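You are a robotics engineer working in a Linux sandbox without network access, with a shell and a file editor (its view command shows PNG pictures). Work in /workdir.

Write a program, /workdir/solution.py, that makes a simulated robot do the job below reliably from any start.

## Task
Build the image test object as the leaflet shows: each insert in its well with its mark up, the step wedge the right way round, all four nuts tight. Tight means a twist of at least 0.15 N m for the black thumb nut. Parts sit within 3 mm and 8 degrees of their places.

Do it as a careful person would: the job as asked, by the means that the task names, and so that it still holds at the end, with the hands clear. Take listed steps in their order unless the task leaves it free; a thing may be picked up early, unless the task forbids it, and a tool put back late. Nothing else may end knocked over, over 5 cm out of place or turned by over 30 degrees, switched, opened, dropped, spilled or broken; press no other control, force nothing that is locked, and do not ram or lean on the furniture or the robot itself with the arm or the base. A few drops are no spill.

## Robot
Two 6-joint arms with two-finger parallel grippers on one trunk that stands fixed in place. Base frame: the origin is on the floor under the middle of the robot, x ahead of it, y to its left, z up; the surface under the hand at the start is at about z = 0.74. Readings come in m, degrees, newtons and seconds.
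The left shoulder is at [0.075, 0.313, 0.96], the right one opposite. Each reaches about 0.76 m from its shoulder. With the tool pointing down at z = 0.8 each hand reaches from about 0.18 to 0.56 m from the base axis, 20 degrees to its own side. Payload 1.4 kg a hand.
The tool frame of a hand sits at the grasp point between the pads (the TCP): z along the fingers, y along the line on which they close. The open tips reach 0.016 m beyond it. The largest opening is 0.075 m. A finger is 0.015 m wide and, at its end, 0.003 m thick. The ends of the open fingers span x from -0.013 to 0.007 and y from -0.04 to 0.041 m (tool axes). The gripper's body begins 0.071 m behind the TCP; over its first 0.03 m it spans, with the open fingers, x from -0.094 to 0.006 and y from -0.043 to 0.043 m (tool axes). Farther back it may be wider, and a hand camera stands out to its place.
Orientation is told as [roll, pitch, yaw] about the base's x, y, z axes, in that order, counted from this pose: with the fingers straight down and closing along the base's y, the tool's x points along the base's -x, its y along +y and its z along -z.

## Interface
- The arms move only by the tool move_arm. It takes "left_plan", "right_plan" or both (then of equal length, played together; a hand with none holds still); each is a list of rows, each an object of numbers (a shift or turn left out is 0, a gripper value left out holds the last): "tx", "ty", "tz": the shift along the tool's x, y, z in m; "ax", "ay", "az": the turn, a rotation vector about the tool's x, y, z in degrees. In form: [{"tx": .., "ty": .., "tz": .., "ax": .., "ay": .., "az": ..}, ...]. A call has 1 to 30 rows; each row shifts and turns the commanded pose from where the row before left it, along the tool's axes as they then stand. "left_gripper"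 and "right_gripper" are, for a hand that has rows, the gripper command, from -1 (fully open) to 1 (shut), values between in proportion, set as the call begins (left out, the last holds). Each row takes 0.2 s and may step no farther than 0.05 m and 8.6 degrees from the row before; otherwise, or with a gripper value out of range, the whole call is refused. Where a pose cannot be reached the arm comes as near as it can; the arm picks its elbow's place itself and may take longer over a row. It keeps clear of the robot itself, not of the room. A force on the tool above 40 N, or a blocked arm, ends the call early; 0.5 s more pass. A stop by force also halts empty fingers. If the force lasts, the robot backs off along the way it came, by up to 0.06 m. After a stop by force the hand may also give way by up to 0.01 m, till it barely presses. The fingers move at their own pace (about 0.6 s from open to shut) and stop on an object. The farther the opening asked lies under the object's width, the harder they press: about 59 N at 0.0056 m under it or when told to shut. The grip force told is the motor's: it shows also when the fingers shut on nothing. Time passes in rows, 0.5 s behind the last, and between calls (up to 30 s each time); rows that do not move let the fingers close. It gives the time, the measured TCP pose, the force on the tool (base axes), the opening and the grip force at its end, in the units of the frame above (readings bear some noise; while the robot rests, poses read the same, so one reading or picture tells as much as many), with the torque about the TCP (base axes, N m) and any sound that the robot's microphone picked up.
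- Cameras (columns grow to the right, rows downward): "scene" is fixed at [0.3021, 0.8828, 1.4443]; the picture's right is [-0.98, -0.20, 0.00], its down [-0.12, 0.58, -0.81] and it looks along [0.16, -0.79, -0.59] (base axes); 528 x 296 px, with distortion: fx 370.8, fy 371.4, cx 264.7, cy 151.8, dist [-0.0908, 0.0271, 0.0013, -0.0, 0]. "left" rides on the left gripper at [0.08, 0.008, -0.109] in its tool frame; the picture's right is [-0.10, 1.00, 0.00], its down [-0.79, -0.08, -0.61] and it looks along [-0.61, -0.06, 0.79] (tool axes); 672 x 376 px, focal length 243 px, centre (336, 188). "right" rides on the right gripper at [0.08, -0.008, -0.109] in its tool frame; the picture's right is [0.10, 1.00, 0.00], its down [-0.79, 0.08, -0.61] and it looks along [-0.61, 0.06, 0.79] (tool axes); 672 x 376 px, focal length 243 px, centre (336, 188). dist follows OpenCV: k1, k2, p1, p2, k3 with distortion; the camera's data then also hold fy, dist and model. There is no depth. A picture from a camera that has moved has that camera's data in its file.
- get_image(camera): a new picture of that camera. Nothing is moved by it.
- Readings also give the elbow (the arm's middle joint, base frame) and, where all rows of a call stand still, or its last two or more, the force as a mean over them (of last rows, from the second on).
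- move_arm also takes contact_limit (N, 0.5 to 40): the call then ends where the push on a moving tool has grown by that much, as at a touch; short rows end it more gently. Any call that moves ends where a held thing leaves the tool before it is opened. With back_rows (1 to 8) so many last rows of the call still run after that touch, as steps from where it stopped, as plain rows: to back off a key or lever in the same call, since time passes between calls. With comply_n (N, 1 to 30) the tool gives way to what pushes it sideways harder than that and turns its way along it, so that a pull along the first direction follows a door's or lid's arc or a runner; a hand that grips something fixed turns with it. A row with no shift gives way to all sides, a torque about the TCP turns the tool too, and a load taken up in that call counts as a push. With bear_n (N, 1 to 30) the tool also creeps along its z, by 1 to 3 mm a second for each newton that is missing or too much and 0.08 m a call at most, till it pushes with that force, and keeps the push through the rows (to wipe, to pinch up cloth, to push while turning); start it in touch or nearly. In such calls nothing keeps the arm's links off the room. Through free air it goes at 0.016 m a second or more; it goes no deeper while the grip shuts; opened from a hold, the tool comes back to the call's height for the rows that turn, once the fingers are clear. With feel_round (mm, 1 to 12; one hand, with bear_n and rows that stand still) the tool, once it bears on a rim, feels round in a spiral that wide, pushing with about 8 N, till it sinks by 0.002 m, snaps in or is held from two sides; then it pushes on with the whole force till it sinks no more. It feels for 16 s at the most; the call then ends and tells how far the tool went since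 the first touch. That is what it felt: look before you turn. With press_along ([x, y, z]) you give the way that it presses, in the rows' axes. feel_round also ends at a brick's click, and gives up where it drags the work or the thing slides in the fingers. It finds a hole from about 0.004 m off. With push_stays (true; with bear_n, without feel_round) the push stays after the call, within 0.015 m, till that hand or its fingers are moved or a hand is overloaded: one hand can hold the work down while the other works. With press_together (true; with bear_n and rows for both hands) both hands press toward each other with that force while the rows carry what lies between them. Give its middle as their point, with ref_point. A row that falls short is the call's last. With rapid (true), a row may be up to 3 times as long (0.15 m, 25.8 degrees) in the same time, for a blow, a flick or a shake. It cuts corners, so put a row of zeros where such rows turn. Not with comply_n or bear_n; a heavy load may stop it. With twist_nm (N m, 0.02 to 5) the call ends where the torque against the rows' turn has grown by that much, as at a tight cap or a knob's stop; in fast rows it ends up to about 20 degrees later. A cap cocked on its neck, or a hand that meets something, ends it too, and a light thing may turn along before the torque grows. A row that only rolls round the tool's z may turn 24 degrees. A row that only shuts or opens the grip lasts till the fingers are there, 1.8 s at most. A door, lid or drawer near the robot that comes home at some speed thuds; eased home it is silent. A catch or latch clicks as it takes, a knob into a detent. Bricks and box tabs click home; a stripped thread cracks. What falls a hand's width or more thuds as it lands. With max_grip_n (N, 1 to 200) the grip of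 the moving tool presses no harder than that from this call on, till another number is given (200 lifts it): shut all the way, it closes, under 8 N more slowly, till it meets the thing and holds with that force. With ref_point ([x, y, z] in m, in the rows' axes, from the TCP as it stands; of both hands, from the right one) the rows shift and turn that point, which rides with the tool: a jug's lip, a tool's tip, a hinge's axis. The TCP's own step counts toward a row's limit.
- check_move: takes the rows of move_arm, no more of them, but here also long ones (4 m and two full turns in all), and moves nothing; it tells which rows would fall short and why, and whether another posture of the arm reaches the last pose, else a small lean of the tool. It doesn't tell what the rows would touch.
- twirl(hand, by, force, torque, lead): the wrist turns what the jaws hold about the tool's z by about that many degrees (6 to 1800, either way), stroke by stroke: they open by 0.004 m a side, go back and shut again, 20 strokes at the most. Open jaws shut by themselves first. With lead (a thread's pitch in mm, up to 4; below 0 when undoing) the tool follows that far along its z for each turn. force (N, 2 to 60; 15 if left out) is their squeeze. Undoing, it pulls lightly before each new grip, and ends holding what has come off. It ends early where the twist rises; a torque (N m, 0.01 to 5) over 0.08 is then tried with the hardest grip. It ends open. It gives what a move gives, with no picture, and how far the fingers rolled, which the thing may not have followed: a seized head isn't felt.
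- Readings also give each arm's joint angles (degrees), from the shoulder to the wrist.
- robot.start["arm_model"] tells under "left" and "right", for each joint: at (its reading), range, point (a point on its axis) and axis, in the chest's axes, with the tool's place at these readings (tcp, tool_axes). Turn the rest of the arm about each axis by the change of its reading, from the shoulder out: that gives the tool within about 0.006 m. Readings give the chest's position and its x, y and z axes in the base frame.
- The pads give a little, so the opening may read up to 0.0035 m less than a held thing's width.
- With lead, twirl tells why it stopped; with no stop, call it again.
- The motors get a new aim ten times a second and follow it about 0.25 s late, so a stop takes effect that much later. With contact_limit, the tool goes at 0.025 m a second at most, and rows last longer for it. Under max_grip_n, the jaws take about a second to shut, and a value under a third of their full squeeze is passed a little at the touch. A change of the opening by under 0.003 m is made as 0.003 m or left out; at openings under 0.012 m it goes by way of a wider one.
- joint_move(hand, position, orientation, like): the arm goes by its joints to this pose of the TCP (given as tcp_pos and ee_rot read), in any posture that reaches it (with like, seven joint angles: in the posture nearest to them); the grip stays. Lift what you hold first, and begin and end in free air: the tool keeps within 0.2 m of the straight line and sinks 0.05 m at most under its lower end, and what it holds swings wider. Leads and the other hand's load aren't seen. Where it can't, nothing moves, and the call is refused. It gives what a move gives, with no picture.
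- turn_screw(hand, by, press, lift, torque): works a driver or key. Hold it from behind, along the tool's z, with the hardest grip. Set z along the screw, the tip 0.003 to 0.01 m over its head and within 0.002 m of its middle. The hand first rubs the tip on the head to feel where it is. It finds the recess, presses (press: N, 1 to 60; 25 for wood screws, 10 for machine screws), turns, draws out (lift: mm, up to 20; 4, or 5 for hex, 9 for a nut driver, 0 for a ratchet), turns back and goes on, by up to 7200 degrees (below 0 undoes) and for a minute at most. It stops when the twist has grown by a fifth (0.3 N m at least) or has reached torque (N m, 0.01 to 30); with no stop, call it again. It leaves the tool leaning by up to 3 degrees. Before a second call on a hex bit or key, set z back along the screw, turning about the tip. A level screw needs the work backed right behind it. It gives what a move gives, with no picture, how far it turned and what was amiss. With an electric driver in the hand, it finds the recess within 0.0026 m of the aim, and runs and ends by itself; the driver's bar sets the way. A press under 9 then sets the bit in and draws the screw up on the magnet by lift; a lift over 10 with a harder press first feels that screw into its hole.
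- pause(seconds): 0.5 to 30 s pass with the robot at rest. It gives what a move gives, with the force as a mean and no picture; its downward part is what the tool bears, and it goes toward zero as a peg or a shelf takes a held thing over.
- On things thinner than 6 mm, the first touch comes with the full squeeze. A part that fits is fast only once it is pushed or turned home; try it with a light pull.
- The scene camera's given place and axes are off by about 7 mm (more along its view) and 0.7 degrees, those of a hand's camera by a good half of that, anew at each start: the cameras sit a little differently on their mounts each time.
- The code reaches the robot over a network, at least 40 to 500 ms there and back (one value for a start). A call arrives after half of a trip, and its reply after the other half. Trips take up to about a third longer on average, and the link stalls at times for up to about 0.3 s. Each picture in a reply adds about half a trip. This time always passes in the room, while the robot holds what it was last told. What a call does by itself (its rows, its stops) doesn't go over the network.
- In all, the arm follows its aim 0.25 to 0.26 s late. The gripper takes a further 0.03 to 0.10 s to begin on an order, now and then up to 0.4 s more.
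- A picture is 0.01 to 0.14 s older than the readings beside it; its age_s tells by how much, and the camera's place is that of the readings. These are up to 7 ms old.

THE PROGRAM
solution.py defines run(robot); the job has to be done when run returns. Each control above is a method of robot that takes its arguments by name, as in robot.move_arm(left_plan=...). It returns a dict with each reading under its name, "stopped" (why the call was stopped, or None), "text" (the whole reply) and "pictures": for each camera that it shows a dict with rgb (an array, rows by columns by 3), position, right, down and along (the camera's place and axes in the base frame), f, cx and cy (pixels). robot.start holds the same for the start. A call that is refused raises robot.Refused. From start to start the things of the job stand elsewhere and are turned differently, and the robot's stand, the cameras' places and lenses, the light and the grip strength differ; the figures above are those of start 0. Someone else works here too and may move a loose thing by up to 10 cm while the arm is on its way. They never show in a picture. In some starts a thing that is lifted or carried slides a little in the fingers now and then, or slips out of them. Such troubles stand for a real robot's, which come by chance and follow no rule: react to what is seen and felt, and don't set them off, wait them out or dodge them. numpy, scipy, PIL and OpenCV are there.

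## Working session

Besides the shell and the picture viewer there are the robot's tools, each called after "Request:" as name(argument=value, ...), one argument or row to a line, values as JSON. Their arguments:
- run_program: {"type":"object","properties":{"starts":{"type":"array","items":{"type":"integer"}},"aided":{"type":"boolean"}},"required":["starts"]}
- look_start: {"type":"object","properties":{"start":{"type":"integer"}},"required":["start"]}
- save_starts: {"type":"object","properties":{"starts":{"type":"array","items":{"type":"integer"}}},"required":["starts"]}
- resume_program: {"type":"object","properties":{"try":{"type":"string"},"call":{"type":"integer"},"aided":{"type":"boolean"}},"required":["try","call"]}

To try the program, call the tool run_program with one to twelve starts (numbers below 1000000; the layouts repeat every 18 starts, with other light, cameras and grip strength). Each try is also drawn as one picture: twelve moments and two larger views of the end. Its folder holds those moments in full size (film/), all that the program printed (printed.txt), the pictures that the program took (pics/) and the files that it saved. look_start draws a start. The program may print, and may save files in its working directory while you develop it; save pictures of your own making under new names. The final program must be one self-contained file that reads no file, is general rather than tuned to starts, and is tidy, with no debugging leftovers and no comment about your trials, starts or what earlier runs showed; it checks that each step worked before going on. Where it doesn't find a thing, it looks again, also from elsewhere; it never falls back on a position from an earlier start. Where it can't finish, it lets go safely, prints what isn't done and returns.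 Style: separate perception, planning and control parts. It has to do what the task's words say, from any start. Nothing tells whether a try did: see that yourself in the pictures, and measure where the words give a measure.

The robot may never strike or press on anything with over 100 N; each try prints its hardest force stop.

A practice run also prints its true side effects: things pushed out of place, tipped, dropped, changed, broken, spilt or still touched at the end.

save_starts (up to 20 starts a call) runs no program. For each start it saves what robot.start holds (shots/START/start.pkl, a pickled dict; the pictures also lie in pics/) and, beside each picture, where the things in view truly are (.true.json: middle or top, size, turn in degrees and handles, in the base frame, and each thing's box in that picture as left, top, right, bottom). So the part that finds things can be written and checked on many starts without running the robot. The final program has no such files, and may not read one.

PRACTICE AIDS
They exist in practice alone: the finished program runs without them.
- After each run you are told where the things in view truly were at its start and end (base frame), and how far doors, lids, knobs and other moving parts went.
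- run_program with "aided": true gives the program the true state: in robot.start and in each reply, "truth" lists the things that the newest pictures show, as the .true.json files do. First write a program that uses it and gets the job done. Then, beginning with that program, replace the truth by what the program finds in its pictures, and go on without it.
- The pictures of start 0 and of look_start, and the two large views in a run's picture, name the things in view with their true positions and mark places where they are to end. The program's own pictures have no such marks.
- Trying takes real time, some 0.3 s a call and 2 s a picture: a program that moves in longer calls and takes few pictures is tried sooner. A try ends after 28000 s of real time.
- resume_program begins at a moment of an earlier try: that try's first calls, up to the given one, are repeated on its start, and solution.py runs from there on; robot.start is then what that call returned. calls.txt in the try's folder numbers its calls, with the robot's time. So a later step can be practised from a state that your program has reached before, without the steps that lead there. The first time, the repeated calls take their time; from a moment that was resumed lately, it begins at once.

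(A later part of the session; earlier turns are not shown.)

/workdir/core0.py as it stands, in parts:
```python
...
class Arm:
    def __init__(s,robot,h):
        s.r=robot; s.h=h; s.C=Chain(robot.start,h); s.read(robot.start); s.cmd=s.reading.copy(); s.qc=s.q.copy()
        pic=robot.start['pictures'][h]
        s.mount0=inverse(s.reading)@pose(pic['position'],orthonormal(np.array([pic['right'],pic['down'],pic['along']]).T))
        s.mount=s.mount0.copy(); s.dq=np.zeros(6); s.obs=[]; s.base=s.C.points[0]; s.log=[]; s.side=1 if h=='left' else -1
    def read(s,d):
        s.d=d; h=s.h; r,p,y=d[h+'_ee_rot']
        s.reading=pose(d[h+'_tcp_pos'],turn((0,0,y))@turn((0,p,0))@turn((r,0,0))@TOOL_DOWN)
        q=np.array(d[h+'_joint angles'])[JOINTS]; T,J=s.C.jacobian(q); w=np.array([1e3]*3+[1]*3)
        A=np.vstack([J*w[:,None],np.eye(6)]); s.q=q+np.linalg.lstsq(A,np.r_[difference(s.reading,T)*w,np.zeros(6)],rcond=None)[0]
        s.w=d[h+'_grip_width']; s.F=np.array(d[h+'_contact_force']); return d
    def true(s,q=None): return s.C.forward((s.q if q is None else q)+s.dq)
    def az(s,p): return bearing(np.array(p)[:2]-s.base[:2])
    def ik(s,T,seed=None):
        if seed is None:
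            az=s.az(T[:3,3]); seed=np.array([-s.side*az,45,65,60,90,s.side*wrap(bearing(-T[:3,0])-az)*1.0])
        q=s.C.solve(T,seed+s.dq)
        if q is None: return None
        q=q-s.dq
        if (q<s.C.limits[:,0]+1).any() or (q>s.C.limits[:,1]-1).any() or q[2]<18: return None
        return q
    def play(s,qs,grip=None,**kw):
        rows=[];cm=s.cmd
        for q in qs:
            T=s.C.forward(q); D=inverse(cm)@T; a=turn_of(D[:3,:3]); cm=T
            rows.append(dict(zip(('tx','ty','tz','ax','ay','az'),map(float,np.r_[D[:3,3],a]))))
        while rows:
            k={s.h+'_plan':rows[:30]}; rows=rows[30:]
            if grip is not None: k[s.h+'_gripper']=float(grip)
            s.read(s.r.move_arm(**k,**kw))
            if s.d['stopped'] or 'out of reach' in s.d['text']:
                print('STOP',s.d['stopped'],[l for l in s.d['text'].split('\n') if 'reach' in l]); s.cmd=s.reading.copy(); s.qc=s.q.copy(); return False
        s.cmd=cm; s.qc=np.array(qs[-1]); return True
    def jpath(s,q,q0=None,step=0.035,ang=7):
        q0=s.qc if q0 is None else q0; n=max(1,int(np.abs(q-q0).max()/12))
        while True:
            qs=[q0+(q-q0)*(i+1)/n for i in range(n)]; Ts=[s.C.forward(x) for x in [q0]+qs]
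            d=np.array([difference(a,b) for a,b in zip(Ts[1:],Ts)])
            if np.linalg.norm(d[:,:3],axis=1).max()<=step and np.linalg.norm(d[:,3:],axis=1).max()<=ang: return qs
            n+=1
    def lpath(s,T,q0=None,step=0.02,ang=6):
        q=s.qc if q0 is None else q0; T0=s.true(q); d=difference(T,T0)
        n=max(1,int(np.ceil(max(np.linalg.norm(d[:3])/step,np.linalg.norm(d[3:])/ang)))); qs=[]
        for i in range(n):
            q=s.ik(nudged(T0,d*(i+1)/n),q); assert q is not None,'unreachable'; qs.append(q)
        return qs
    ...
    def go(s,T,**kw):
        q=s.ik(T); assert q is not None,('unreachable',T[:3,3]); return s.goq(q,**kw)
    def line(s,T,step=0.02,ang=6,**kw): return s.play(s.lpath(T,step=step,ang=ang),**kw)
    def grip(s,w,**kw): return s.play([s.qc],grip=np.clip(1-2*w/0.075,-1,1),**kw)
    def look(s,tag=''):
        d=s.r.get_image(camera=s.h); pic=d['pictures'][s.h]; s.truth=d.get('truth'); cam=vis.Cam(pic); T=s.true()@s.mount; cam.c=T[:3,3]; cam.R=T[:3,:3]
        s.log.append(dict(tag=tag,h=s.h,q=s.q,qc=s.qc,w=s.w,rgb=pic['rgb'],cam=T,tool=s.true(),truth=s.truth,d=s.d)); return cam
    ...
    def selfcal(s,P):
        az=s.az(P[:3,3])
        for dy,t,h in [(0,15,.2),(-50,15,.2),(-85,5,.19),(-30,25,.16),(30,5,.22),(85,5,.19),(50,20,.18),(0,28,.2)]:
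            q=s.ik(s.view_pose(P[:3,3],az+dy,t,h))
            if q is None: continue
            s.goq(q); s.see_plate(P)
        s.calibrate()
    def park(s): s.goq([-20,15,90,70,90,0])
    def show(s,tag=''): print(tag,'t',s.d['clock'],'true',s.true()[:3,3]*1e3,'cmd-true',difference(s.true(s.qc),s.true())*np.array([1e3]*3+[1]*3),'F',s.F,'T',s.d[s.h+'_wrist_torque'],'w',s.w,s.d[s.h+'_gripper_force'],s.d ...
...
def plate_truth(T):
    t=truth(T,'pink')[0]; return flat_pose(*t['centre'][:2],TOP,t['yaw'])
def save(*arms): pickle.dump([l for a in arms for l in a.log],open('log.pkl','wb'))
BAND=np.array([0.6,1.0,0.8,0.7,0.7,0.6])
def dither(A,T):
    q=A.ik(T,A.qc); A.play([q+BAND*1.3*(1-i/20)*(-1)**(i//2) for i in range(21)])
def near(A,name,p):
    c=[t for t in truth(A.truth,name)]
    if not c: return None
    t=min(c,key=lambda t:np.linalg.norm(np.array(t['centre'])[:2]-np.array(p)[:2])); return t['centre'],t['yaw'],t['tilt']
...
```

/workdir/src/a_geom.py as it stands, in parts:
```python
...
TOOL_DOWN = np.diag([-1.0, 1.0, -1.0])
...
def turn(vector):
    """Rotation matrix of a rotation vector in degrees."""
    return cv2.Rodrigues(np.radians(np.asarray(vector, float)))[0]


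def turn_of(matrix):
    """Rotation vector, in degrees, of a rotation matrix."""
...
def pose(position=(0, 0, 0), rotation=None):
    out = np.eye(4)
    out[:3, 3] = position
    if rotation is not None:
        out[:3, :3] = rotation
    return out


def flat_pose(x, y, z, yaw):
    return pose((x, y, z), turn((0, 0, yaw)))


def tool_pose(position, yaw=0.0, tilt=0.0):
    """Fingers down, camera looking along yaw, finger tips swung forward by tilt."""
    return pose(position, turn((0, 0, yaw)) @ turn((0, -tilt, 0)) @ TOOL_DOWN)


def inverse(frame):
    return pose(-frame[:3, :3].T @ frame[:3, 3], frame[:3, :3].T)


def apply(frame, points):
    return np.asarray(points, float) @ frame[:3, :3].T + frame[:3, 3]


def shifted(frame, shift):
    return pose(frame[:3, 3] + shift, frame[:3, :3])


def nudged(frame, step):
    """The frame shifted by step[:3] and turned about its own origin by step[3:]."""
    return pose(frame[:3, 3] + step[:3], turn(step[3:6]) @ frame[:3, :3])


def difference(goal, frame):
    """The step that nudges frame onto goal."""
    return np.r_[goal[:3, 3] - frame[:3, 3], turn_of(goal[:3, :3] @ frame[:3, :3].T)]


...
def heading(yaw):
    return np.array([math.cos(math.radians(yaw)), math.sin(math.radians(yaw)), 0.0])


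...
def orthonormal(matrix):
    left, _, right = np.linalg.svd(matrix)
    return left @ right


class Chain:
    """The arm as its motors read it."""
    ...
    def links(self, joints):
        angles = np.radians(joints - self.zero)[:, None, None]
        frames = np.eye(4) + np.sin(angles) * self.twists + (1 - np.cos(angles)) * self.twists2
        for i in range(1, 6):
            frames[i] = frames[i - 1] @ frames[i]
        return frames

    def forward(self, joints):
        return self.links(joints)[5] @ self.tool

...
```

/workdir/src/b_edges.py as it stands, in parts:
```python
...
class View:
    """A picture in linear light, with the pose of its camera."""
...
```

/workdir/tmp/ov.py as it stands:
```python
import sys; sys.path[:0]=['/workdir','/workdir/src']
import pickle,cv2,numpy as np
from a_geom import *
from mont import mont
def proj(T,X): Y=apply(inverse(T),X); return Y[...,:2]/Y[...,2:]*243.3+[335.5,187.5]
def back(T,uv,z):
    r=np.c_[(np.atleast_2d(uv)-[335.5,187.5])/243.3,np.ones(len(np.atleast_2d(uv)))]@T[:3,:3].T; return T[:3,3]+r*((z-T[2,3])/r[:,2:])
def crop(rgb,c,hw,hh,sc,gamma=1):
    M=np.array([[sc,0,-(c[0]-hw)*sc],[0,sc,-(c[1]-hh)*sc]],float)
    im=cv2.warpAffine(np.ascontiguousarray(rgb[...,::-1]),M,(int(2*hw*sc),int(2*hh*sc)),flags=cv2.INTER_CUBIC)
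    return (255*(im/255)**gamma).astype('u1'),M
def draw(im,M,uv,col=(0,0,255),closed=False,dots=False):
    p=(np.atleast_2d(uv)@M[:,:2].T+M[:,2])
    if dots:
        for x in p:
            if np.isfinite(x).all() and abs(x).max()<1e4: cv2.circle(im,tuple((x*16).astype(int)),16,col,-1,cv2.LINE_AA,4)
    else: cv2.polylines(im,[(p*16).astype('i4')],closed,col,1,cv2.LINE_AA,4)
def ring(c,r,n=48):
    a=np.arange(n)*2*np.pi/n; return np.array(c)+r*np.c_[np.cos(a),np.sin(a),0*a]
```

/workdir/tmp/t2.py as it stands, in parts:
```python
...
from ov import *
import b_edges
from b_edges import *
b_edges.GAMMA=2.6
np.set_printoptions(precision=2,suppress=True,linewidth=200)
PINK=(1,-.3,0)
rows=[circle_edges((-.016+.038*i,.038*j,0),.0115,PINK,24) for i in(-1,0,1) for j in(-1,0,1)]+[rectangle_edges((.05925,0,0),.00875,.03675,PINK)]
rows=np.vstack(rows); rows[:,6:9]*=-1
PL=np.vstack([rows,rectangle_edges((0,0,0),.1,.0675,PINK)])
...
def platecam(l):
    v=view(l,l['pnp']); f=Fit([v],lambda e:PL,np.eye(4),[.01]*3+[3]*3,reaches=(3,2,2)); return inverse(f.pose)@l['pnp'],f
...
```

```bash
cd /workdir; python3 -c "
import pickle,numpy as np
np.set_printoptions(precision=2,suppress=True,linewidth=200)
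S=pickle.load(open('runs/010_start3/steps.pkl','rb'))
for i,(a,b) in enumerate(S): print(i,b-S[0][1],a-b)
"
```

```text
0 [0. 0. 0. 0. 0. 0.] [ 0.01  0.19  0.03 -0.26 -0.11 -0.1 ]
1 [ 0.1  -0.03 -0.   -0.14  0.   -0.  ] [-0.09  0.3   0.15 -0.33 -0.11 -0.1 ]
2 [ 0.12 -0.01 -0.   -0.25 -0.01  0.01] [-0.11  0.37  0.27 -0.41 -0.11 -0.11]
3 [ 0.09  0.01  0.08 -0.47  0.   -0.01] [-0.08  0.43  0.3  -0.39 -0.12 -0.09]
4 [ 0.09  0.02  0.12 -0.67  0.   -0.01] [-0.07  0.51  0.37 -0.39 -0.12 -0.09]
5 [ 0.08  0.01  0.38 -1.01  0.   -0.01] [-0.07  0.61  0.21 -0.26 -0.12 -0.09]
6 [ 0.12  0.03  0.52 -1.24 -0.    0.01] [-0.1   0.67  0.19 -0.22 -0.11 -0.1 ]
7 [ 0.03  0.09  0.63 -1.45 -0.   -0.04] [-0.01  0.71  0.19 -0.21 -0.11 -0.06]
8 [ 0.08  0.22  0.63 -1.47  0.01 -0.01] [-0.06  0.67  0.3  -0.39 -0.12 -0.08]
9 [ 0.1   0.34  0.82 -1.84 -0.    0.  ] [-0.09  0.64  0.22 -0.21 -0.11 -0.1 ]
10 [-0.02  0.44  0.93 -2.05  0.   -0.01] [ 0.03  0.63  0.22 -0.21 -0.12 -0.09]
11 [ 0.04  0.51  1.28 -2.31 -0.01 -0.03] [-0.02  0.65 -0.03 -0.14 -0.11 -0.07]
12 [ 0.08  0.58  1.26 -2.29  0.   -0.01] [-0.07  0.67  0.1  -0.36 -0.12 -0.09]
13 [ 0.08  0.7   1.32 -2.66  0.   -0.01] [-0.07  0.64  0.14 -0.19 -0.12 -0.09]
14 [ 0.08  0.7   1.48 -2.86 -0.02 -0.01] [-0.07  0.74  0.09 -0.19 -0.1  -0.09]
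15 [ 0.09  0.81  1.49 -3.03  0.   -0.  ] [-0.08  0.72  0.17 -0.21 -0.12 -0.09]
16 [ 0.06  0.93  1.72 -3.34  0.01 -0.03] [-0.04  0.7   0.05 -0.1  -0.12 -0.07]
17 [ 0.04  0.96  1.69 -3.31 -0.01  0.02] [-0.02  0.76  0.19 -0.33 -0.1  -0.12]
18 [ 0.07  1.07  1.99 -3.74  0.01 -0.02] [-0.05  0.75 -0.02 -0.09 -0.12 -0.08]
19 [ 0.07  1.06  1.99 -3.73  0.01 -0.02] [-0.05  0.86  0.08 -0.3  -0.12 -0.08]
20 [ 0.04  1.43  1.98 -3.89 -0.01 -0.03] [-0.03  0.58  0.19 -0.34 -0.1  -0.07]
21 [ 0.13  1.39  2.15 -4.21 -0.01  0.02] [-0.12  0.72  0.12 -0.22 -0.11 -0.11]
22 [ 0.06  1.39  2.12 -4.15 -0.01  0.03] [-0.04  0.62  0.05 -0.08 -0.1  -0.13]
23 [ 0.1   1.38  2.11 -4.14  0.    0.  ] [-0.09  0.54 -0.04  0.11 -0.11 -0.1 ]
24 [ 0.01  1.37  2.16 -4.13 -0.    0.01] [ 0.    0.45 -0.19  0.29 -0.11 -0.1 ]
25 [ 0.01  1.37  2.16 -4.13 -0.    0.01] [ 0.    0.36 -0.29  0.49 -0.11 -0.1 ]
26 [ 0.05  1.34  2.13 -3.98  0.01 -0.03] [-0.04  0.29 -0.36  0.54 -0.12 -0.07]
27 [-0.01  1.36  2.1  -3.6   0.   -0.01] [ 0.03  0.17 -0.42  0.36 -0.12 -0.09]
28 [ 0.03  1.37  2.1  -3.61 -0.01  0.02] [-0.02  0.06 -0.53  0.56 -0.11 -0.11]
29 [ 0.11  1.31  2.13 -3.36 -0.    0.  ] [-0.09  0.03 -0.66  0.51 -0.11 -0.1 ]
30 [ 0.07  1.34  2.08 -3.19  0.01 -0.02] [-0.05 -0.1  -0.71  0.54 -0.12 -0.08]
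31 [ 0.1   1.29  1.9  -2.96  0.   -0.  ] [-0.08 -0.14 -0.64  0.5  -0.11 -0.09]
32 [ 0.1   1.32  1.73 -2.77  0.   -0.  ] [-0.08 -0.26 -0.57  0.51 -0.11 -0.09]
33 [ 0.13  1.32  1.51 -2.47 -0.01  0.02] [-0.12 -0.35 -0.46  0.41 -0.1  -0.12]
34 [ 0.13  1.32  1.42 -2.27 -0.01  0.02] [-0.11 -0.44 -0.47  0.41 -0.11 -0.11]
35 [ 0.12  1.31  1.42 -2.16 -0.01  0.01] [-0.11 -0.52 -0.59  0.5  -0.11 -0.11]
36 [ 0.15  1.28  1.4  -1.95 -0.01  0.03] [-0.13 -0.59 -0.68  0.48 -0.1  -0.12]
37 [ 0.1   1.31  1.23 -1.72 -0.    0.  ] [-0.09 -0.7  -0.62  0.46 -0.11 -0.1 ]
38 [ 0.12  1.3   1.12 -1.56 -0.01  0.01] [-0.1  -0.78 -0.62  0.49 -0.11 -0.11]
39 [ 0.11  1.29  0.81 -1.25 -0.    0.01] [-0.1  -0.86 -0.42  0.39 -0.11 -0.1 ]
40 [ 0.05  0.99  0.8  -1.05  0.01 -0.03] [-0.04 -0.65 -0.52  0.39 -0.12 -0.07]
41 [ 0.11  0.9   0.72 -0.86 -0.    0.01] [-0.1  -0.64 -0.56  0.39 -0.11 -0.1 ]
42 [ 0.09  0.86  0.68 -0.73  0.   -0.  ] [-0.08 -0.69 -0.63  0.47 -0.11 -0.09]
43 [ 0.09  0.85  0.6  -0.47  0.   -0.01] [-0.07 -0.77 -0.66  0.4  -0.12 -0.09]
44 [-0.02  0.8   0.59 -0.46  0.   -0.01] [-0.09 -0.82 -0.49  0.33 -0.14 -0.21]
45 [-0.05  0.75  0.61 -0.49 -0.02 -0.07] [-0.18 -0.87 -0.35  0.31 -0.14 -0.27]
46 [-0.05  0.75  0.61 -0.49 -0.01 -0.03] [-0.31 -0.98 -0.19  0.25 -0.17 -0.44]
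47 [-0.13  0.42  0.61 -0.48 -0.   -0.12] [-0.36 -0.76 -0.02  0.18 -0.2  -0.47]
48 [-0.24  0.44  0.59 -0.46 -0.01 -0.17] [-0.37 -0.88  0.16  0.11 -0.21 -0.54]
49 [-0.36  0.44  0.59 -0.46 -0.03 -0.28] [-0.37 -0.98  0.32  0.05 -0.21 -0.56]
50 [-0.44  0.2   0.72 -0.45 -0.02 -0.37] [-0.42 -0.84  0.35 -0.01 -0.24 -0.59]
51 [-0.5   0.08  0.82 -0.44  0.02 -0.4 ] [-0.48 -0.83  0.4  -0.07 -0.3  -0.68]
52 [-0.6   0.    0.9  -0.46  0.01 -0.5 ] [-0.51 -0.86  0.49 -0.11 -0.32 -0.71]
53 [-0.79 -0.1   0.97 -0.47 -0.02 -0.79] [-0.45 -0.86  0.57 -0.16 -0.31 -0.54]
54 [-0.89 -0.29  1.47 -0.57 -0.03 -0.89] [-0.48 -0.77  0.23 -0.11 -0.33 -0.57]
55 [-1.11 -0.37  1.54 -0.58 -0.04 -1.1 ] [-0.38 -0.79  0.31 -0.15 -0.34 -0.48]
56 [-1.09 -0.34  1.54 -0.6   0.   -1.08] [-0.54 -0.93  0.47 -0.18 -0.4  -0.63]
57 [-1.22 -0.59  1.71 -0.57  0.01 -1.2 ] [-0.53 -0.77  0.45 -0.27 -0.42 -0.63]
58 [-1.39 -0.74  1.96 -0.58 -0.01 -1.34] [-0.49 -0.73  0.35 -0.31 -0.44 -0.62]
59 [-1.55 -0.88  2.2  -0.68 -0.03 -1.51] [-0.46 -0.69  0.26 -0.26 -0.43 -0.58]
60 [-1.68 -0.82  2.23 -0.72 -0.04 -1.58] [-0.46 -0.84  0.38 -0.27 -0.45 -0.64]
61 [-1.79 -1.07  2.42 -0.68 -0.04 -1.68] [-0.48 -0.69  0.34 -0.36 -0.47 -0.66]
62 [-1.92 -1.11  2.58 -0.8  -0.04 -1.8 ] [-0.48 -0.75  0.33 -0.29 -0.49 -0.67]
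63 [-2.01 -1.14  2.63 -0.83 -0.   -1.89] [-0.52 -0.82  0.43 -0.31 -0.55 -0.71]
64 [-2.1  -1.19  2.63 -0.83 -0.01 -1.99] [-0.56 -0.86  0.58 -0.36 -0.56 -0.74]
65 [-2.26 -1.37  2.8  -0.85 -0.04 -2.16] [-0.54 -0.78  0.55 -0.39 -0.56 -0.7 ]
66 [-2.21 -1.34  2.8  -0.87 -0.03 -2.14] [-0.45 -0.72  0.41 -0.31 -0.55 -0.59]
67 [-2.12 -1.38  2.86 -0.83 -0.02 -2.1 ] [-0.41 -0.58  0.2  -0.31 -0.54 -0.5 ]
68 [-2.12 -1.39  2.86 -0.82 -0.02 -2.1 ] [-0.28 -0.47  0.05 -0.27 -0.51 -0.37]
69 [-2.01 -1.34  2.79 -0.83 -0.02 -2.09] [-0.25 -0.42 -0.02 -0.21 -0.49 -0.25]
70 [-1.97 -1.34  2.79 -0.83 -0.03 -2.07] [-0.17 -0.32 -0.18 -0.16 -0.46 -0.15]
71 [-1.96 -1.34  2.79 -0.83 -0.03 -2.06] [-0.05 -0.23 -0.32 -0.11 -0.43 -0.03]
72 [-1.88 -1.34  2.81 -0.83 -0.02 -2.03] [-0.   -0.12 -0.5  -0.06 -0.42  0.07]
73 [-1.78 -1.33  2.78 -0.84 -0.01 -1.93] [ 0.03 -0.03 -0.61  0.   -0.41  0.1 ]
74 [-1.58 -1.33  2.29 -0.84 -0.01 -1.78] [-0.04  0.07 -0.28  0.05 -0.39  0.07]
75 [-1.59 -1.33  2.28 -0.85 -0.01 -1.78] [ 0.1   0.16 -0.42  0.11 -0.37  0.2 ]
76 [-1.39 -1.29  2.03 -0.83  0.01 -1.58] [ 0.03  0.22 -0.32  0.14 -0.36  0.13]
77 [-1.4  -1.3   2.04 -0.86  0.01 -1.59] [ 0.16  0.33 -0.49  0.23 -0.34  0.26]
78 [-1.22 -1.33  1.9  -0.84 -0.02 -1.4 ] [ 0.11  0.47 -0.5   0.26 -0.29  0.2 ]
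79 [-1.06 -1.19  1.21 -0.57 -0.03 -1.27] [ 0.08  0.43  0.03  0.04 -0.26  0.19]
80 [-0.9  -1.19  1.19 -0.57 -0.01 -1.19] [ 0.04  0.54 -0.1   0.1  -0.25  0.24]
81 [-0.75 -1.18  1.22 -0.57 -0.   -1.02] [ 0.02  0.63 -0.29  0.16 -0.24  0.19]
82 [-0.61 -1.    0.99 -0.47  0.02 -0.9 ] [ 0.01  0.55 -0.22  0.11 -0.24  0.2 ]
83 [-0.49 -0.92  0.97 -0.49 -0.03 -0.79] [ 0.01  0.58 -0.37  0.18 -0.17  0.21]
84 [-0.36 -0.67  0.51 -0.28 -0.01 -0.62] [ 0.01  0.43 -0.07  0.03 -0.16  0.17]
85 [-0.35 -0.7   0.52 -0.3  -0.01 -0.62] [ 0.12  0.56 -0.24  0.1  -0.14  0.29]
86 [-0.22 -0.62  0.53 -0.24  0.01 -0.51] [ 0.12  0.59 -0.41  0.11 -0.14  0.3 ]
87 [-0.11 -0.42  0.3  -0.24  0.02 -0.4 ] [ 0.13  0.5  -0.35  0.17 -0.13  0.31]
```

```bash
cd /workdir && python3 - <<'EOF'
import re
s=open('core0.py').read()
old=s[s.index("    def play(s,qs"):s.index("    def jpath")]
new='''    lead=np.zeros(6); LAG=np.array([[-.35,-.72,-.5,-.3,-.45,-.45],[.2,.65,.25,.42,.45,.4]])
    def ff(s,qs,relax=True):
        out=[]; q0=s.qc; mid=s.LAG.mean(0); half=(s.LAG[1]-s.LAG[0])/2; ld=s.lead.copy()
        for q in qs:
            d=q-q0; ld=np.where(abs(d)>0.01,np.sign(d),ld); out.append(q+mid+half*ld); q0=q
        if relax: out+=[out[-1],qs[-1]+mid]; ld=ld*0
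        s.lead=ld; return out
    def sync(s):
        from scipy.spatial.transform import Rotation as Rot
        r=s.C.forward(s.q); e=np.round(Rot.from_matrix(r[:3,:3]@TOOL_DOWN).as_euler('xyz',degrees=True),1); p=np.round(r[:3,3],4); s.qc=s.q.copy()
        s.read(s.r.joint_move(hand=s.h,position=list(map(float,p)),orientation=list(map(float,e)),like=list(s.d[s.h+'_joint angles'])))
        s.cmd=pose(p,turn((0,0,e[2]))@turn((0,e[1],0))@turn((e[0],0,0))@TOOL_DOWN); s.lead=np.zeros(6)
    def play(s,qs,grip=None,ff=True,relax=True,**kw):
        rows=[];cm=s.cmd
        for q in (s.ff(qs,relax) if ff else qs):
            T=s.C.forward(q); D=inverse(cm)@T; a=np.round(turn_of(D[:3,:3]),2); t=np.round(D[:3,3],4); cm=cm@pose(t,turn(a))
            rows.append(dict(zip(('tx','ty','tz','ax','ay','az'),map(float,np.r_[t,a]))))
        while rows:
            k={s.h+'_plan':rows[:30]}; rows=rows[30:]
            if grip is not None: k[s.h+'_gripper']=float(grip)
            s.read(s.r.move_arm(**k,**kw))
            if s.d['stopped'] or 'out of reach' in s.d['text']:
                print('STOP',s.d['stopped'],[l for l in s.d['text'].split('\\n') if 'reach' in l]); s.cmd=s.reading.copy(); s.qc=s.q.copy(); return False
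        s.cmd=cm; s.qc=np.array(qs[-1]); return True
    def fine(s,T,step=0.003,**kw):
        s.qc=s.q.copy(); return s.line(T,step=step,ang=2,**kw)
'''
s=s.replace(old,new).replace("step=0.035,ang=7","step=0.033,ang=5.5").replace("step=0.02,ang=6","step=0.02,ang=5")
s=s.replace("s.log=[]; s.side=1 if h=='left' else -1","s.log=[]; s.side=1 if h=='left' else -1; s.sync()")
s=s.replace("A.play([q+BAND*1.3*(1-i/20)*(-1)**(i//2) for i in range(21)])","A.play([q+BAND*1.3*(1-i/20)*(-1)**(i//2) for i in range(21)],ff=False); A.lead=np.zeros(6)")
s+='''
import b_edges
from b_edges import *
b_edges.GAMMA=2.6
def view(A,l=None):
    l=l or A.log[-1]; return View(dict(rgb=l['rgb'],f=243.3,cx=336,cy=188),l['cam'])
'''
open('core0.py','w').write(s)
EOF
cat > solution.py <<'EOF'
import sys; sys.path.insert(0,'/workdir')
from core0 import *
def run(robot):
    L,R=Arm(robot,'left'),Arm(robot,'right')
    try:
        R.park(); P0=plate_truth(robot.start['truth']); L.selfcal(P0); P=L.plate
        off=P[:3,3]-P0[:3,3]
        p=np.array([0.545,0.224,0.772])+off+[0,0.004,0]
        T=tool_pose(p,L.az(p),15)
        L.go(shifted(T,[0,0,.06]),grip=1-2*.045/.075); L.look('pre')
        L.line(shifted(T,[0,0,.025])); L.look('pre'); L.line(T,step=0.005); L.look('at'); L.show('at')
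        L.grip(0,max_grip_n=30); L.show('shut'); L.look('held'); tc=np.array(near(L,'yellow',p)[0]); print(tc)
        G=inverse(L.true())@flat_pose(*(tc+off)[:2],0.744,L.az(p))
        G[1,3]=0
        L.line(shifted(T,[0,0,.06]))
        w=apply(P,[-0.016,0,0]); W=flat_pose(*(w+heading(L.az(w))*.0026),L.az(w)); Gi=inverse(G)
        def rel(): D=inverse(W)@L.true()@G; return np.r_[D[:3,3]*1e3]
        def at(x,y,z,rx=0,ry=0): return W@pose(np.array([x,y,z])*1e-3,turn((rx,ry,0)))@Gi
        L.go(at(0,0,50))
        def path(pts):
            q=L.qc; out=[]
            for a in pts: q=L.ik(at(*a),q); out.append(q)
            return out
        def touch(x,y,d):
            L.line(at(x,y,20),step=.008); L.fine(at(x,y,8)); a=rel(); L.fine(at(x,y,-d),step=.002); return a,rel()
        for x,y in [(0,0),(1.5,0),(-1.5,0),(0,1.5),(0,-1.5)]:
            a,b=touch(x,y,14); L.look('down'); print('plain',(x,y),a,b,L.F,near(L,'yellow',w))
        for mode in ('spiral2','spiral5','wobble','feel'):
          for x,y in [(3.5,0),(-3.5,0),(0,3.5),(2,-3)]:
            a,b=touch(x,y,2); k=np.arange(28); an=k*2*np.pi/7
            if mode[:6]=='spiral':
                r=2+k/27*7; L.play(path([(x+r[i]*np.cos(an[i]),y+r[i]*np.sin(an[i]),-int(mode[6])) for i in k]),relax=False)
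                L.play(path([(x+9*f*np.cos(an[i]),y+9*f*np.sin(an[i]),-int(mode[6])) for i,f in enumerate(np.linspace(1,0,8))]))
            elif mode=='wobble':
                r=np.minimum(6,2*np.minimum(k+1,27-k)); L.play(path([(x,y,-4,r[i]*np.cos(an[i]),r[i]*np.sin(an[i])) for i in k]))
            else:
                L.play([L.qc]*2,bear_n=3,feel_round=6,press_along=[float(v) for v in L.true()[:3,:3].T@[0,0,-1]])
            c=rel()
            if mode=='feel': L.line(shifted(L.true(L.qc),[0,0,.04])); L.sync()
            else: L.line(at(x,y,-12),step=.003)
            print(mode,(x,y),b,c,rel(),L.F)
    finally: save(L,R)
EOF
```

```text
(no output)
```

Request:
run_program(
  starts=[3],
  aided=true,
)

```text
start 3: the program ran to its end; ended at 370 s after 139 calls; force stops 0; side effects: ip speck is still touched; picture: runs/011_start3/film.png
truly, at the start (base frame, m): pink insert plate middle [0.456, -0.005, 0.766], turned 179.0 degrees; blue fibre insert middle [0.545, 0.29, 0.758], turned -90.0 degrees; yellow speck insert middle [0.649, 0.356, 0.758], turned -90.0 degrees; green mass insert middle [0.597, 0.224, 0.758], turned -90.0 degrees; green mass insert middle [0.649, 0.29, 0.758], turned -90.0 degrees; blue fibre insert middle [0.597, 0.356, 0.758], turned -90.0 degrees; yellow speck insert middle [0.545, 0.224, 0.758], turned -90.0 degrees; yellow speck insert middle [0.597, 0.29, 0.758], turned -90.0 degrees; green mass insert middle [0.545, 0.356, 0.758], turned -90.0 degrees; blue fibre insert middle [0.649, 0.224, 0.758], turned -90.0 degrees; step wedge middle [0.441, 0.254, 0.758], turned 0.0 degrees; clear cover plate middle [0.545, -0.176, 0.753], turned 0.0 degrees; red contrast plug middle [0.253, -0.242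, 0.751], turned 144.0 degrees; white spacer middle [0.493, 0.356, 0.753], turned -90.0 degrees; white spacer middle [0.493, 0.29, 0.753], turned -90.0 degrees; white spacer middle [0.493, 0.224, 0.753], turned -90.0 degrees
truly, at the end (base frame, m): pink insert plate middle [0.455, -0.004, 0.766], turned 179.0 degrees; yellow speck insert middle [0.469, -0.003, 0.801], turned -116.0 degrees; step wedge middle [0.441, 0.254, 0.758], turned 0.0 degrees; clear cover plate middle [0.545, -0.176, 0.753], turned 0.0 degrees; red contrast plug middle [0.253, -0.242, 0.751], turned 144.0 degrees; white spacer middle [0.441, 0.356, 0.753], turned -90.0 degrees; black thumb nut middle [0.649, -0.284, 0.751], turned -90.0 degrees; black thumb nut middle [0.597, -0.284, 0.751], turned -90.0 degrees; black thumb nut middle [0.545, -0.284, 0.751], turned -90.0 degrees; black thumb nut middle [0.474, -0.295, 0.751], turned 95.0 degrees; cover tray middle [0.545, -0.21, 0.746], turned -90.0 degrees; pink patient top middle [0.557, -0.453, 0.784], its own corners (two of the hem, then the upper outer ends) [[0.566, -0.547, 0.744], [0.538, -0.443, 0.742], [0.686, -0.534, 0.752], [0.498, -0.522, 0.741]], the middle of its top edge [0.59, -0.343, 0.744], 12% lying open; insert tray middle [0.545, 0.29, 0.746], turned -90.0 degrees; test object leaflet middle [0.82, -0.059, 0.873], turned -88.0 degrees
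14 -0.04] F [-0.7  1.5  0.2] T [-0.01, 0.0, -0.03] w 0.045 0.0 None
shut t 41.5 true [538.96 233.61 773.58] cmd-true [-0.14 -0.81 -1.58  0.01  0.13 -0.1 ] F [-0.2 -0.3  0. ] T [-0.01, 0.04, -0.01] w 0.0207 26.7 None
[0.55 0.23 0.76]
plain (0, 0) [-0.59 -0.44  8.72] [ 0.57 -0.04 -8.02] [-3.1  3.4 -0.6] ([0.471, -0.005, 0.765], -116.0, 1)
plain (1.5, 0) [ 1.34 -0.91  8.2 ] [ 2.5  -0.12 -8.41] [ 2.9 -1.5  3.5] ([0.472, -0.006, 0.764], -116.0, 0)
plain (-1.5, 0) [-1.74  0.03 10.53] [ 0.61  0.2  -8.73] [-5.1  4.   0.1] ([0.471, -0.005, 0.764], -116.0, 0)
plain (0, 1.5) [-0.92  1.38  8.09] [ 1.39  0.67 -2.16] [-0.7 -1.1  1.3] ([0.472, -0.004, 0.771], -116.0, 0)
plain (0, -1.5) [ 1.12 -1.02  9.9 ] [ 0.88 -0.18 -8.33] [-1.8  0.2  1.1] ([0.471, -0.005, 0.764], -116.0, 0)
spiral2 (3.5, 0) [5.7  0.31 2.47] [2.3  0.08 1.23] [ 2.72 -0.67  0.9 ] [ 0.2 -0.7  3.4]
spiral2 (-3.5, 0) [-0.07 -0.73  2.74] [-0.2  -0.17  1.88] [ 0.43 -0.38 -8.26] [ 3.5 -2.1  3.2]
spiral2 (0, 3.5) [1.02 4.16 1.99] [ 0.82  0.43 -2.77] [ 1.68  1.23 -8.57] [ 3.6 -2.7  0.8]
spiral2 (2, -3) [ 2.   -1.89  0.93] [ 1.61 -1.36  1.27] [ 0.94 -1.43 -8.01] [-0.6  1.4  0.3]
spiral5 (3.5, 0) [3.63 0.27 1.71] [ 2.05 -0.34 -6.04] [ 1.81 -0.89 -7.73] [-4.8  3.8  0.7]
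spiral5 (-3.5, 0) [-2.29  0.44  2.06] [ 0.37 -0.69 -3.93] [ 0.34 -0.28 -9.4 ] [-0.1  0.3  2.6]
spiral5 (0, 3.5) [0.22 3.01 1.61] [ 0.88  1.75 -6.26] [ 1.01  1.18 -8.29] [-1.6  0.7  1. ]
spiral5 (2, -3) [ 1.   -1.63  0.66] [ 1.15 -1.98 -4.35] [ 1.12 -2.61 -8.55] [-6.   4.3  0.3]
wobble (3.5, 0) [ 4.52 -0.7   1.3 ] [5.82 1.82 1.3 ] [6.79 0.51 0.7 ] [ 1.1 -1.4  5.8]
wobble (-3.5, 0) [-2.57  0.32  1.6 ] [-1.32 -0.18  0.93] [ 0.08 -1.46 -8.43] [-0.1  0.1 -1.1]
wobble (0, 3.5) [2.41 3.51 2.02] [2.63 3.34 1.18] [3.04 3.46 0.45] [ 0.4 -1.   6. ]
wobble (2, -3) [ 2.09 -2.11  0.31] [ 1.68 -1.44 -1.65] [ 1.95 -0.8  -7.84] [ 0.3 -1.  -0.8]
STOP stopped in row 4 (left hand): it sank and bears again, or is held from two sides; the commanded pose is now the measured one []
feel (3.5, 0) [ 3.39 -0.72  0.65] [ 1.77 -1.63 -9.55] [ 1.23 -1.14 27.87] [ 0.5  0.  -1.2]
feel (-3.5, 0) [-2.94 -0.18  0.91] [  1.02   1.63 -11.11] [-7.93  4.38  6.2 ] [-0.2 -0.6  0.1]
feel (0, 3.5) [0.94 5.16 1.26] [ 2.93  6.9  -0.39] [-28.49  19.21   7.17] [ 1.9 -2.1 -0.1]
STOP stopped in row 4 (left hand): it sank and bears again, or is held from two sides; the commanded pose is now the measured one []
feel (2, -3) [ 2.95 -2.34  1.47] [ 1.37  0.01 -8.86] [-0.62  0.17 27.84] [ 1.9 -1.   0.7]
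```

```bash
cd /workdir; cat runs/011_start3/printed.txt
```

```text
left cal [-0.   -0.04  0.41  2.26  2.2   0.59 -0.11 -0.49 -3.99  0.1   0.16 -0.1 ] rms [0.53 0.41 0.69 0.26 0.44 0.86] plate [449.82  -0.2  760.  ] 179.08
at t 38.9 true [538.96 233.41 773.68] cmd-true [-0.14 -0.61 -1.68  0.01  0.14 -0.04] F [-0.7  1.5  0.2] T [-0.01, 0.0, -0.03] w 0.045 0.0 None
shut t 41.5 true [538.96 233.61 773.58] cmd-true [-0.14 -0.81 -1.58  0.01  0.13 -0.1 ] F [-0.2 -0.3  0. ] T [-0.01, 0.04, -0.01] w 0.0207 26.7 None
[0.55 0.23 0.76]
plain (0, 0) [-0.59 -0.44  8.72] [ 0.57 -0.04 -8.02] [-3.1  3.4 -0.6] ([0.471, -0.005, 0.765], -116.0, 1)
plain (1.5, 0) [ 1.34 -0.91  8.2 ] [ 2.5  -0.12 -8.41] [ 2.9 -1.5  3.5] ([0.472, -0.006, 0.764], -116.0, 0)
plain (-1.5, 0) [-1.74  0.03 10.53] [ 0.61  0.2  -8.73] [-5.1  4.   0.1] ([0.471, -0.005, 0.764], -116.0, 0)
plain (0, 1.5) [-0.92  1.38  8.09] [ 1.39  0.67 -2.16] [-0.7 -1.1  1.3] ([0.472, -0.004, 0.771], -116.0, 0)
plain (0, -1.5) [ 1.12 -1.02  9.9 ] [ 0.88 -0.18 -8.33] [-1.8  0.2  1.1] ([0.471, -0.005, 0.764], -116.0, 0)
spiral2 (3.5, 0) [5.7  0.31 2.47] [2.3  0.08 1.23] [ 2.72 -0.67  0.9 ] [ 0.2 -0.7  3.4]
spiral2 (-3.5, 0) [-0.07 -0.73  2.74] [-0.2  -0.17  1.88] [ 0.43 -0.38 -8.26] [ 3.5 -2.1  3.2]
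spiral2 (0, 3.5) [1.02 4.16 1.99] [ 0.82  0.43 -2.77] [ 1.68  1.23 -8.57] [ 3.6 -2.7  0.8]
spiral2 (2, -3) [ 2.   -1.89  0.93] [ 1.61 -1.36  1.27] [ 0.94 -1.43 -8.01] [-0.6  1.4  0.3]
spiral5 (3.5, 0) [3.63 0.27 1.71] [ 2.05 -0.34 -6.04] [ 1.81 -0.89 -7.73] [-4.8  3.8  0.7]
spiral5 (-3.5, 0) [-2.29  0.44  2.06] [ 0.37 -0.69 -3.93] [ 0.34 -0.28 -9.4 ] [-0.1  0.3  2.6]
spiral5 (0, 3.5) [0.22 3.01 1.61] [ 0.88  1.75 -6.26] [ 1.01  1.18 -8.29] [-1.6  0.7  1. ]
spiral5 (2, -3) [ 1.   -1.63  0.66] [ 1.15 -1.98 -4.35] [ 1.12 -2.61 -8.55] [-6.   4.3  0.3]
wobble (3.5, 0) [ 4.52 -0.7   1.3 ] [5.82 1.82 1.3 ] [6.79 0.51 0.7 ] [ 1.1 -1.4  5.8]
wobble (-3.5, 0) [-2.57  0.32  1.6 ] [-1.32 -0.18  0.93] [ 0.08 -1.46 -8.43] [-0.1  0.1 -1.1]
wobble (0, 3.5) [2.41 3.51 2.02] [2.63 3.34 1.18] [3.04 3.46 0.45] [ 0.4 -1.   6. ]
wobble (2, -3) [ 2.09 -2.11  0.31] [ 1.68 -1.44 -1.65] [ 1.95 -0.8  -7.84] [ 0.3 -1.  -0.8]
STOP stopped in row 4 (left hand): it sank and bears again, or is held from two sides; the commanded pose is now the measured one []
feel (3.5, 0) [ 3.39 -0.72  0.65] [ 1.77 -1.63 -9.55] [ 1.23 -1.14 27.87] [ 0.5  0.  -1.2]
feel (-3.5, 0) [-2.94 -0.18  0.91] [  1.02   1.63 -11.11] [-7.93  4.38  6.2 ] [-0.2 -0.6  0.1]
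feel (0, 3.5) [0.94 5.16 1.26] [ 2.93  6.9  -0.39] [-28.49  19.21   7.17] [ 1.9 -2.1 -0.1]
STOP stopped in row 4 (left hand): it sank and bears again, or is held from two sides; the commanded pose is now the measured one []
feel (2, -3) [ 2.95 -2.34  1.47] [ 1.37  0.01 -8.86] [-0.62  0.17 27.84] [ 1.9 -1.   0.7]
```

```bash
cd /workdir
cat > tmp/t4.py <<'EOF'
from t2 import *
st=pickle.load(open('shots/3/start.pkl','rb'))
D={'left':[],'right':[]}
for r in ('006','007','008','009','011'):
    for l in pickle.load(open('runs/%s_start3/log.pkl'%r,'rb')):
        if 'pnp' not in l: continue
        t=[t for t in l['truth'] if 'pink ins' in t['name']]
        if not t: continue
        T,f=platecam(l)
        if f.support>150: D[l['h']].append((l['q'],T,tuple(t[0]['centre'][:2])+(t[0]['yaw'],),l['qc']-l['q']))
pickle.dump(D,open('tmp/cal3.pkl','wb'))
EOF
python3 tmp/t4.py; cat > tmp/t5.py <<'EOF'
from t2 import *
st=pickle.load(open('shots/3/start.pkl','rb')); D=pickle.load(open('tmp/cal3.pkl','rb'))
for h in D:
    C=Chain(st,h); pic=st['pictures'][h]; r,p,y=st[h+'_ee_rot']; rd=pose(st[h+'_tcp_pos'],turn((0,0,y))@turn((0,p,0))@turn((r,0,0))@TOOL_DOWN)
    m0=inverse(rd)@pose(pic['position'],orthonormal(np.array([pic['right'],pic['down'],pic['along']]).T))
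    obs=D[h]; eps=sorted({o[2] for o in obs}); print(h,len(obs),eps)
    if h=='left': print(C.points,C.axes,C.limits,C.zero,C.tool)
    def lever(q):
        fr=C.links(q); pts=np.einsum('ijk,ik->ij',fr[:,:3,:3],C.points)+fr[:,:3,3]; ax=np.einsum('ijk,ik->ij',fr[:,:3,:3],C.axes); tool=fr[5]@C.tool
        ms=[(2,pts[2],1.0),(3,pts[3],1.2),(6,tool[:3,3]-.12*tool[:3,2],1.0)]
        return np.array([sum(np.cross(p-pts[j],[0,0,-9.81*m])@ax[j] for k,p,m in ms if k>j) for j in range(6)])
    lev=[lever(o[0]) for o in obs]; print('torque range',np.min(lev,0),np.max(lev,0))
    for name,sag,play,pp in (('free',0,0,1e3),('truth',0,0,.4),('truth+sag',1,0,.4),('free+sag',1,0,1e3),('truth+sag+play',1,1,.4)):
        def res(x):
            m=inverse(nudged(m0,x[6:12]*np.array([1e-3]*3+[1]*3))); P={e:flat_pose(e[0]+x[24+3*i]*1e-3,e[1]+x[25+3*i]*1e-3,.76,e[2]+x[26+3*i]) for i,e in enumerate(eps)}
            return np.r_[np.concatenate([difference(P[e]@T@m,C.forward(q+x[:6]+sag*x[12:18]*lv+play*x[18:24]*np.tanh(lag/.2)))*np.array([1e3]*3+[6]*3) for (q,T,e,lag),lv in zip(obs,lev)]),x[:6]/3,x[6:12]/[2.5,2.5,2.5,.5,.5,.5],x[12:18]/[1,1,1,3,3,3],x[18:24]/.5,x[24:]/pp]
        r=least_squares(res,np.zeros(24+3*len(eps))); x=r.x
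        print(name,'cost %.1f'%r.cost,'rms',r.fun[:6*len(obs)].reshape(-1,6).std(0),'\n   dq',x[:6],'m',x[6:12],'sag',x[12:18],'play',x[18:24],'P',x[24:27])
EOF
python3 tmp/t5.py
```

```text
left 67 [(0.42, -0.012, 178.0), (0.456, -0.005, 179.0)]
[[0.06 0.3  0.92]
 [0.08 0.31 0.96]
 [0.09 0.33 1.22]
 [0.28 0.49 1.23]
 [0.31 0.52 1.15]
 [0.28 0.49 1.12]] [[ 0.    0.   -1.  ]
 [-0.65  0.76  0.  ]
 [-0.65  0.76  0.  ]
 [-0.65  0.76  0.  ]
 [ 0.76  0.65  0.  ]
 [ 0.   -0.01  1.  ]] [[-148.  173.]
 [ -88.  118.]
 [   2.  175.]
 [ -88.   88.]
 [   2.  178.]
 [-118.  118.]] [-40.45   4.77  98.27  76.75  90.45 -40.34] [[-1.   -0.   -0.    0.24]
 [-0.    1.    0.01  0.49]
 [ 0.    0.01 -1.    0.99]
 [ 0.    0.    0.    1.  ]]
torque range [ 0.    7.11  4.99 -0.22 -0.39 -0.03] [ 0.   12.89  5.41  0.21  0.41  0.02]
free cost 84.7 rms [0.62 0.57 0.55 0.56 0.42 0.97] 
   dq [ 0.   -0.15  0.8   2.04  2.24  0.8 ] m [-0.25 -0.52 -4.93  0.08  0.14  0.02] sag [-0.  0. -0. -0.  0.  0.] play [ 0.  0.  0.  0. -0. -0.] P [-6.34  4.67 -0.03]
truth cost 209.8 rms [1.1  0.94 1.03 0.57 0.5  0.97] 
   dq [-0.07  1.38 -1.18  2.39  2.24  0.83] m [-1.12 -0.75 -8.2   0.08  0.21  0.04] sag [-0. -0.  0.  0. -0.  0.] play [-0. -0. -0. -0.  0. -0.] P [-1.68  1.12  0.05]
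truth+sag cost 181.3 rms [1.06 0.99 0.65 0.71 0.65 0.95] 
   dq [-0.08  2.51 -1.04  2.42  2.23  0.82] m [-1.05 -0.8  -9.15  0.06  0.21  0.05] sag [ 0.   -0.07 -0.09  0.12  0.24  1.92] play [-0. -0.  0. -0. -0. -0.] P [-1.25  0.78  0.02]
free+sag cost 68.8 rms [0.51 0.54 0.49 0.45 0.37 0.92] 
   dq [-0.   -1.98  2.74  2.44  2.24  0.71] m [ 0.96 -0.44 -0.94  0.1   0.39  0.03] sag [-0.    0.1  -0.32  1.31  0.83  2.3 ] play [-0.  0.  0.  0. -0. -0.] P [-7.4   5.75 -0.16]
truth+sag+play cost 146.5 rms [0.91 0.96 0.59 0.61 0.6  0.75] 
   dq [-0.08  2.65 -1.05  2.18  2.24  0.86] m [ -1.37  -0.58 -10.56   0.06   0.22   0.02] sag [ 0.   -0.07 -0.07 -0.11  0.29  0.68] play [-0.17 -0.02  0.09  0.1  -0.01 -0.01] P [-1.26  0.56  0.05]
right 16 [(0.456, -0.005, 179.0)]
torque range [ 0.    7.52  5.13 -0.28 -0.39 -0.01] [ 0.   12.73  5.4   0.16  0.38  0.  ]
free cost 22.8 rms [0.51 0.82 0.66 0.4  0.41 0.98] 
   dq [ 0.    0.11  0.06 -0.98 -0.32 -0.78] m [-1.7   3.    1.03  0.25 -0.21 -0.27] sag [ 0.  0.  0. -0.  0.  0.] play [ 0.  0.  0. -0.  0.  0.] P [3.11 2.25 0.21]
truth cost 32.6 rms [0.65 0.66 1.11 0.43 0.42 0.98] 
   dq [ 0.02 -0.69  1.05 -1.11 -0.32 -0.69] m [-1.3   2.98  2.8   0.27 -0.24 -0.27] sag [-0.  0. -0. -0.  0. -0.] play [-0. -0.  0.  0. -0. -0.] P [0.66 0.47 0.14]
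truth+sag cost 24.9 rms [0.66 0.61 0.68 0.45 0.26 0.94] 
   dq [ 0.02 -2.26  2.05 -0.72 -0.29 -0.7 ] m [-0.52  3.01  5.54  0.23 -0.03 -0.28] sag [ 0.    0.11 -0.21  1.13  0.55 -1.27] play [-0.  0. -0.  0. -0.  0.] P [0.37 0.25 0.16]
free+sag cost 20.2 rms [0.5  0.72 0.6  0.35 0.24 0.95] 
   dq [ 0.   -0.8   1.56 -0.67 -0.31 -0.76] m [-1.14  3.02  3.14  0.23 -0.12 -0.28] sag [-0.    0.05 -0.29  0.93  0.27 -1.27] play [ 0. -0.  0.  0. -0. -0.] P [2.68 1.88 0.21]
truth+sag+play cost 17.7 rms [0.52 0.48 0.56 0.45 0.26 0.71] 
   dq [ 0.03 -2.08  1.96 -0.99 -0.36 -0.79] m [-0.8   3.06  3.99  0.28 -0.07 -0.28] sag [ 0.    0.1  -0.17  0.65  0.52 -1.09] play [-0.1  -0.07 -0.03 -0.04 -0.06 -0.08] P [0.46 0.31 0.25]
```

```bash
cd /workdir
cat >> core0.py <<'EOF'
class Held:
    def __init__(s,A,G,W): s.A,s.G,s.W=A,G,W
    def rel(s): D=inverse(s.W)@s.A.true()@s.G; return np.r_[D[:3,3]*1e3]
    def at(s,x,y,z,rx=0,ry=0,rz=0): return s.W@pose(np.array([x,y,z])*1e-3,turn((rx,ry,rz)))@inverse(s.G)
    def path(s,pts):
        q=s.A.qc; out=[]
        for a in pts: q=s.A.ik(s.at(*a),q); out.append(q)
        return out
    def spiral(s,x,y,z,r0=2,r1=9,n=21):
        k=np.arange(n+7); an=k*2*np.pi/7; r=np.r_[np.linspace(r0,r1,n),np.linspace(r1,0,7)]
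        s.A.play(s.path([(x+r[i]*np.cos(an[i]),y+r[i]*np.sin(an[i]),z) for i in k]))
def touchcal(A,P):
    p=min([apply(P,[sx*.084,0,0]) for sx in (1,-1)],key=lambda p:np.linalg.norm(p[:2]-A.base[:2])); T=tool_pose(p+[0,0,.016],A.az(p),0)
    A.go(shifted(T,[0,0,.03]),grip=1); A.line(shifted(T,[0,0,-.012]),step=.004); dz=A.true()[2,3]-T[2,3]; print('touch',dz*1e3,A.F); A.line(shifted(T,[0,0,.05])); return dz
def state(A): return {k:v for k,v in A.__dict__.items() if k not in('r','log')}
EOF
cat > solution.py <<'EOF'
import sys; sys.path.insert(0,'/workdir')
from core0 import *
def run(robot):
    L,R=Arm(robot,'left'),Arm(robot,'right')
    try:
        L.park(); P0=plate_truth(robot.start['truth']); R.selfcal(P0); P=R.plate
        off=P[:3,3]-P0[:3,3]; dz=touchcal(R,P)
        p=np.array([0.474,-0.295,0.744+.016+.003+dz])+off
        T=tool_pose(p,R.az(p),0)
        R.go(shifted(T,[0,0,.06]),grip=1-2*.045/.075); R.look('pre')
        R.line(shifted(T,[0,0,.025])); R.look('pre'); R.line(T,step=0.005); R.look('at'); R.show('at')
        R.grip(0,max_grip_n=30); R.show('shut'); R.look('held'); tc=np.array(near(R,'nut',p)[0]); print(tc*1e3)
        G=inverse(R.true())@flat_pose(*(tc+off)[:2],0.744,R.az(p)); print(G[:3,3]*1e3); G[1,3]=0
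        R.line(shifted(T,[0,0,.09])); R.look('held')
        w=apply(P,[.086,.054,.031]); H=Held(R,G,flat_pose(*w,R.az(w)))
        R.go(H.at(0,0,40)); R.look('held'); R.line(H.at(0,0,15),step=.008); R.fine(H.at(0,0,6)); R.look('over'); print(H.rel(),near(R,'nut',w),(w-off)*1e3)
        R.fine(H.at(0,0,-5),step=.002); R.look('down'); print(H.rel(),near(R,'nut',w),R.F)
        H.spiral(0,0,-6,r1=7); R.look('down'); print('spiral',H.rel(),near(R,'nut',w),R.F)
        R.fine(H.at(0,0,-10),step=.002); R.look('down'); print(H.rel(),near(R,'nut',w),R.F)
        pickle.dump((state(L),state(R),G,H.W,off,dz),open('state.pkl','wb'))
        for k in range(2):
            t0=R.d['clock']; R.read(robot.twirl(hand='right',by=360,force=15,torque=0.25,lead=1.0)); R.look('tw'); print('twirl',R.d['clock']-t0,R.d['stopped'],H.rel(),near(R,'nut',w),R.w,[l for l in R.d['text'].split('\n') if not l.startswith(('left','right_','chest','clock'))])
    finally: save(L,R)
EOF
```

```text
(no output)
```

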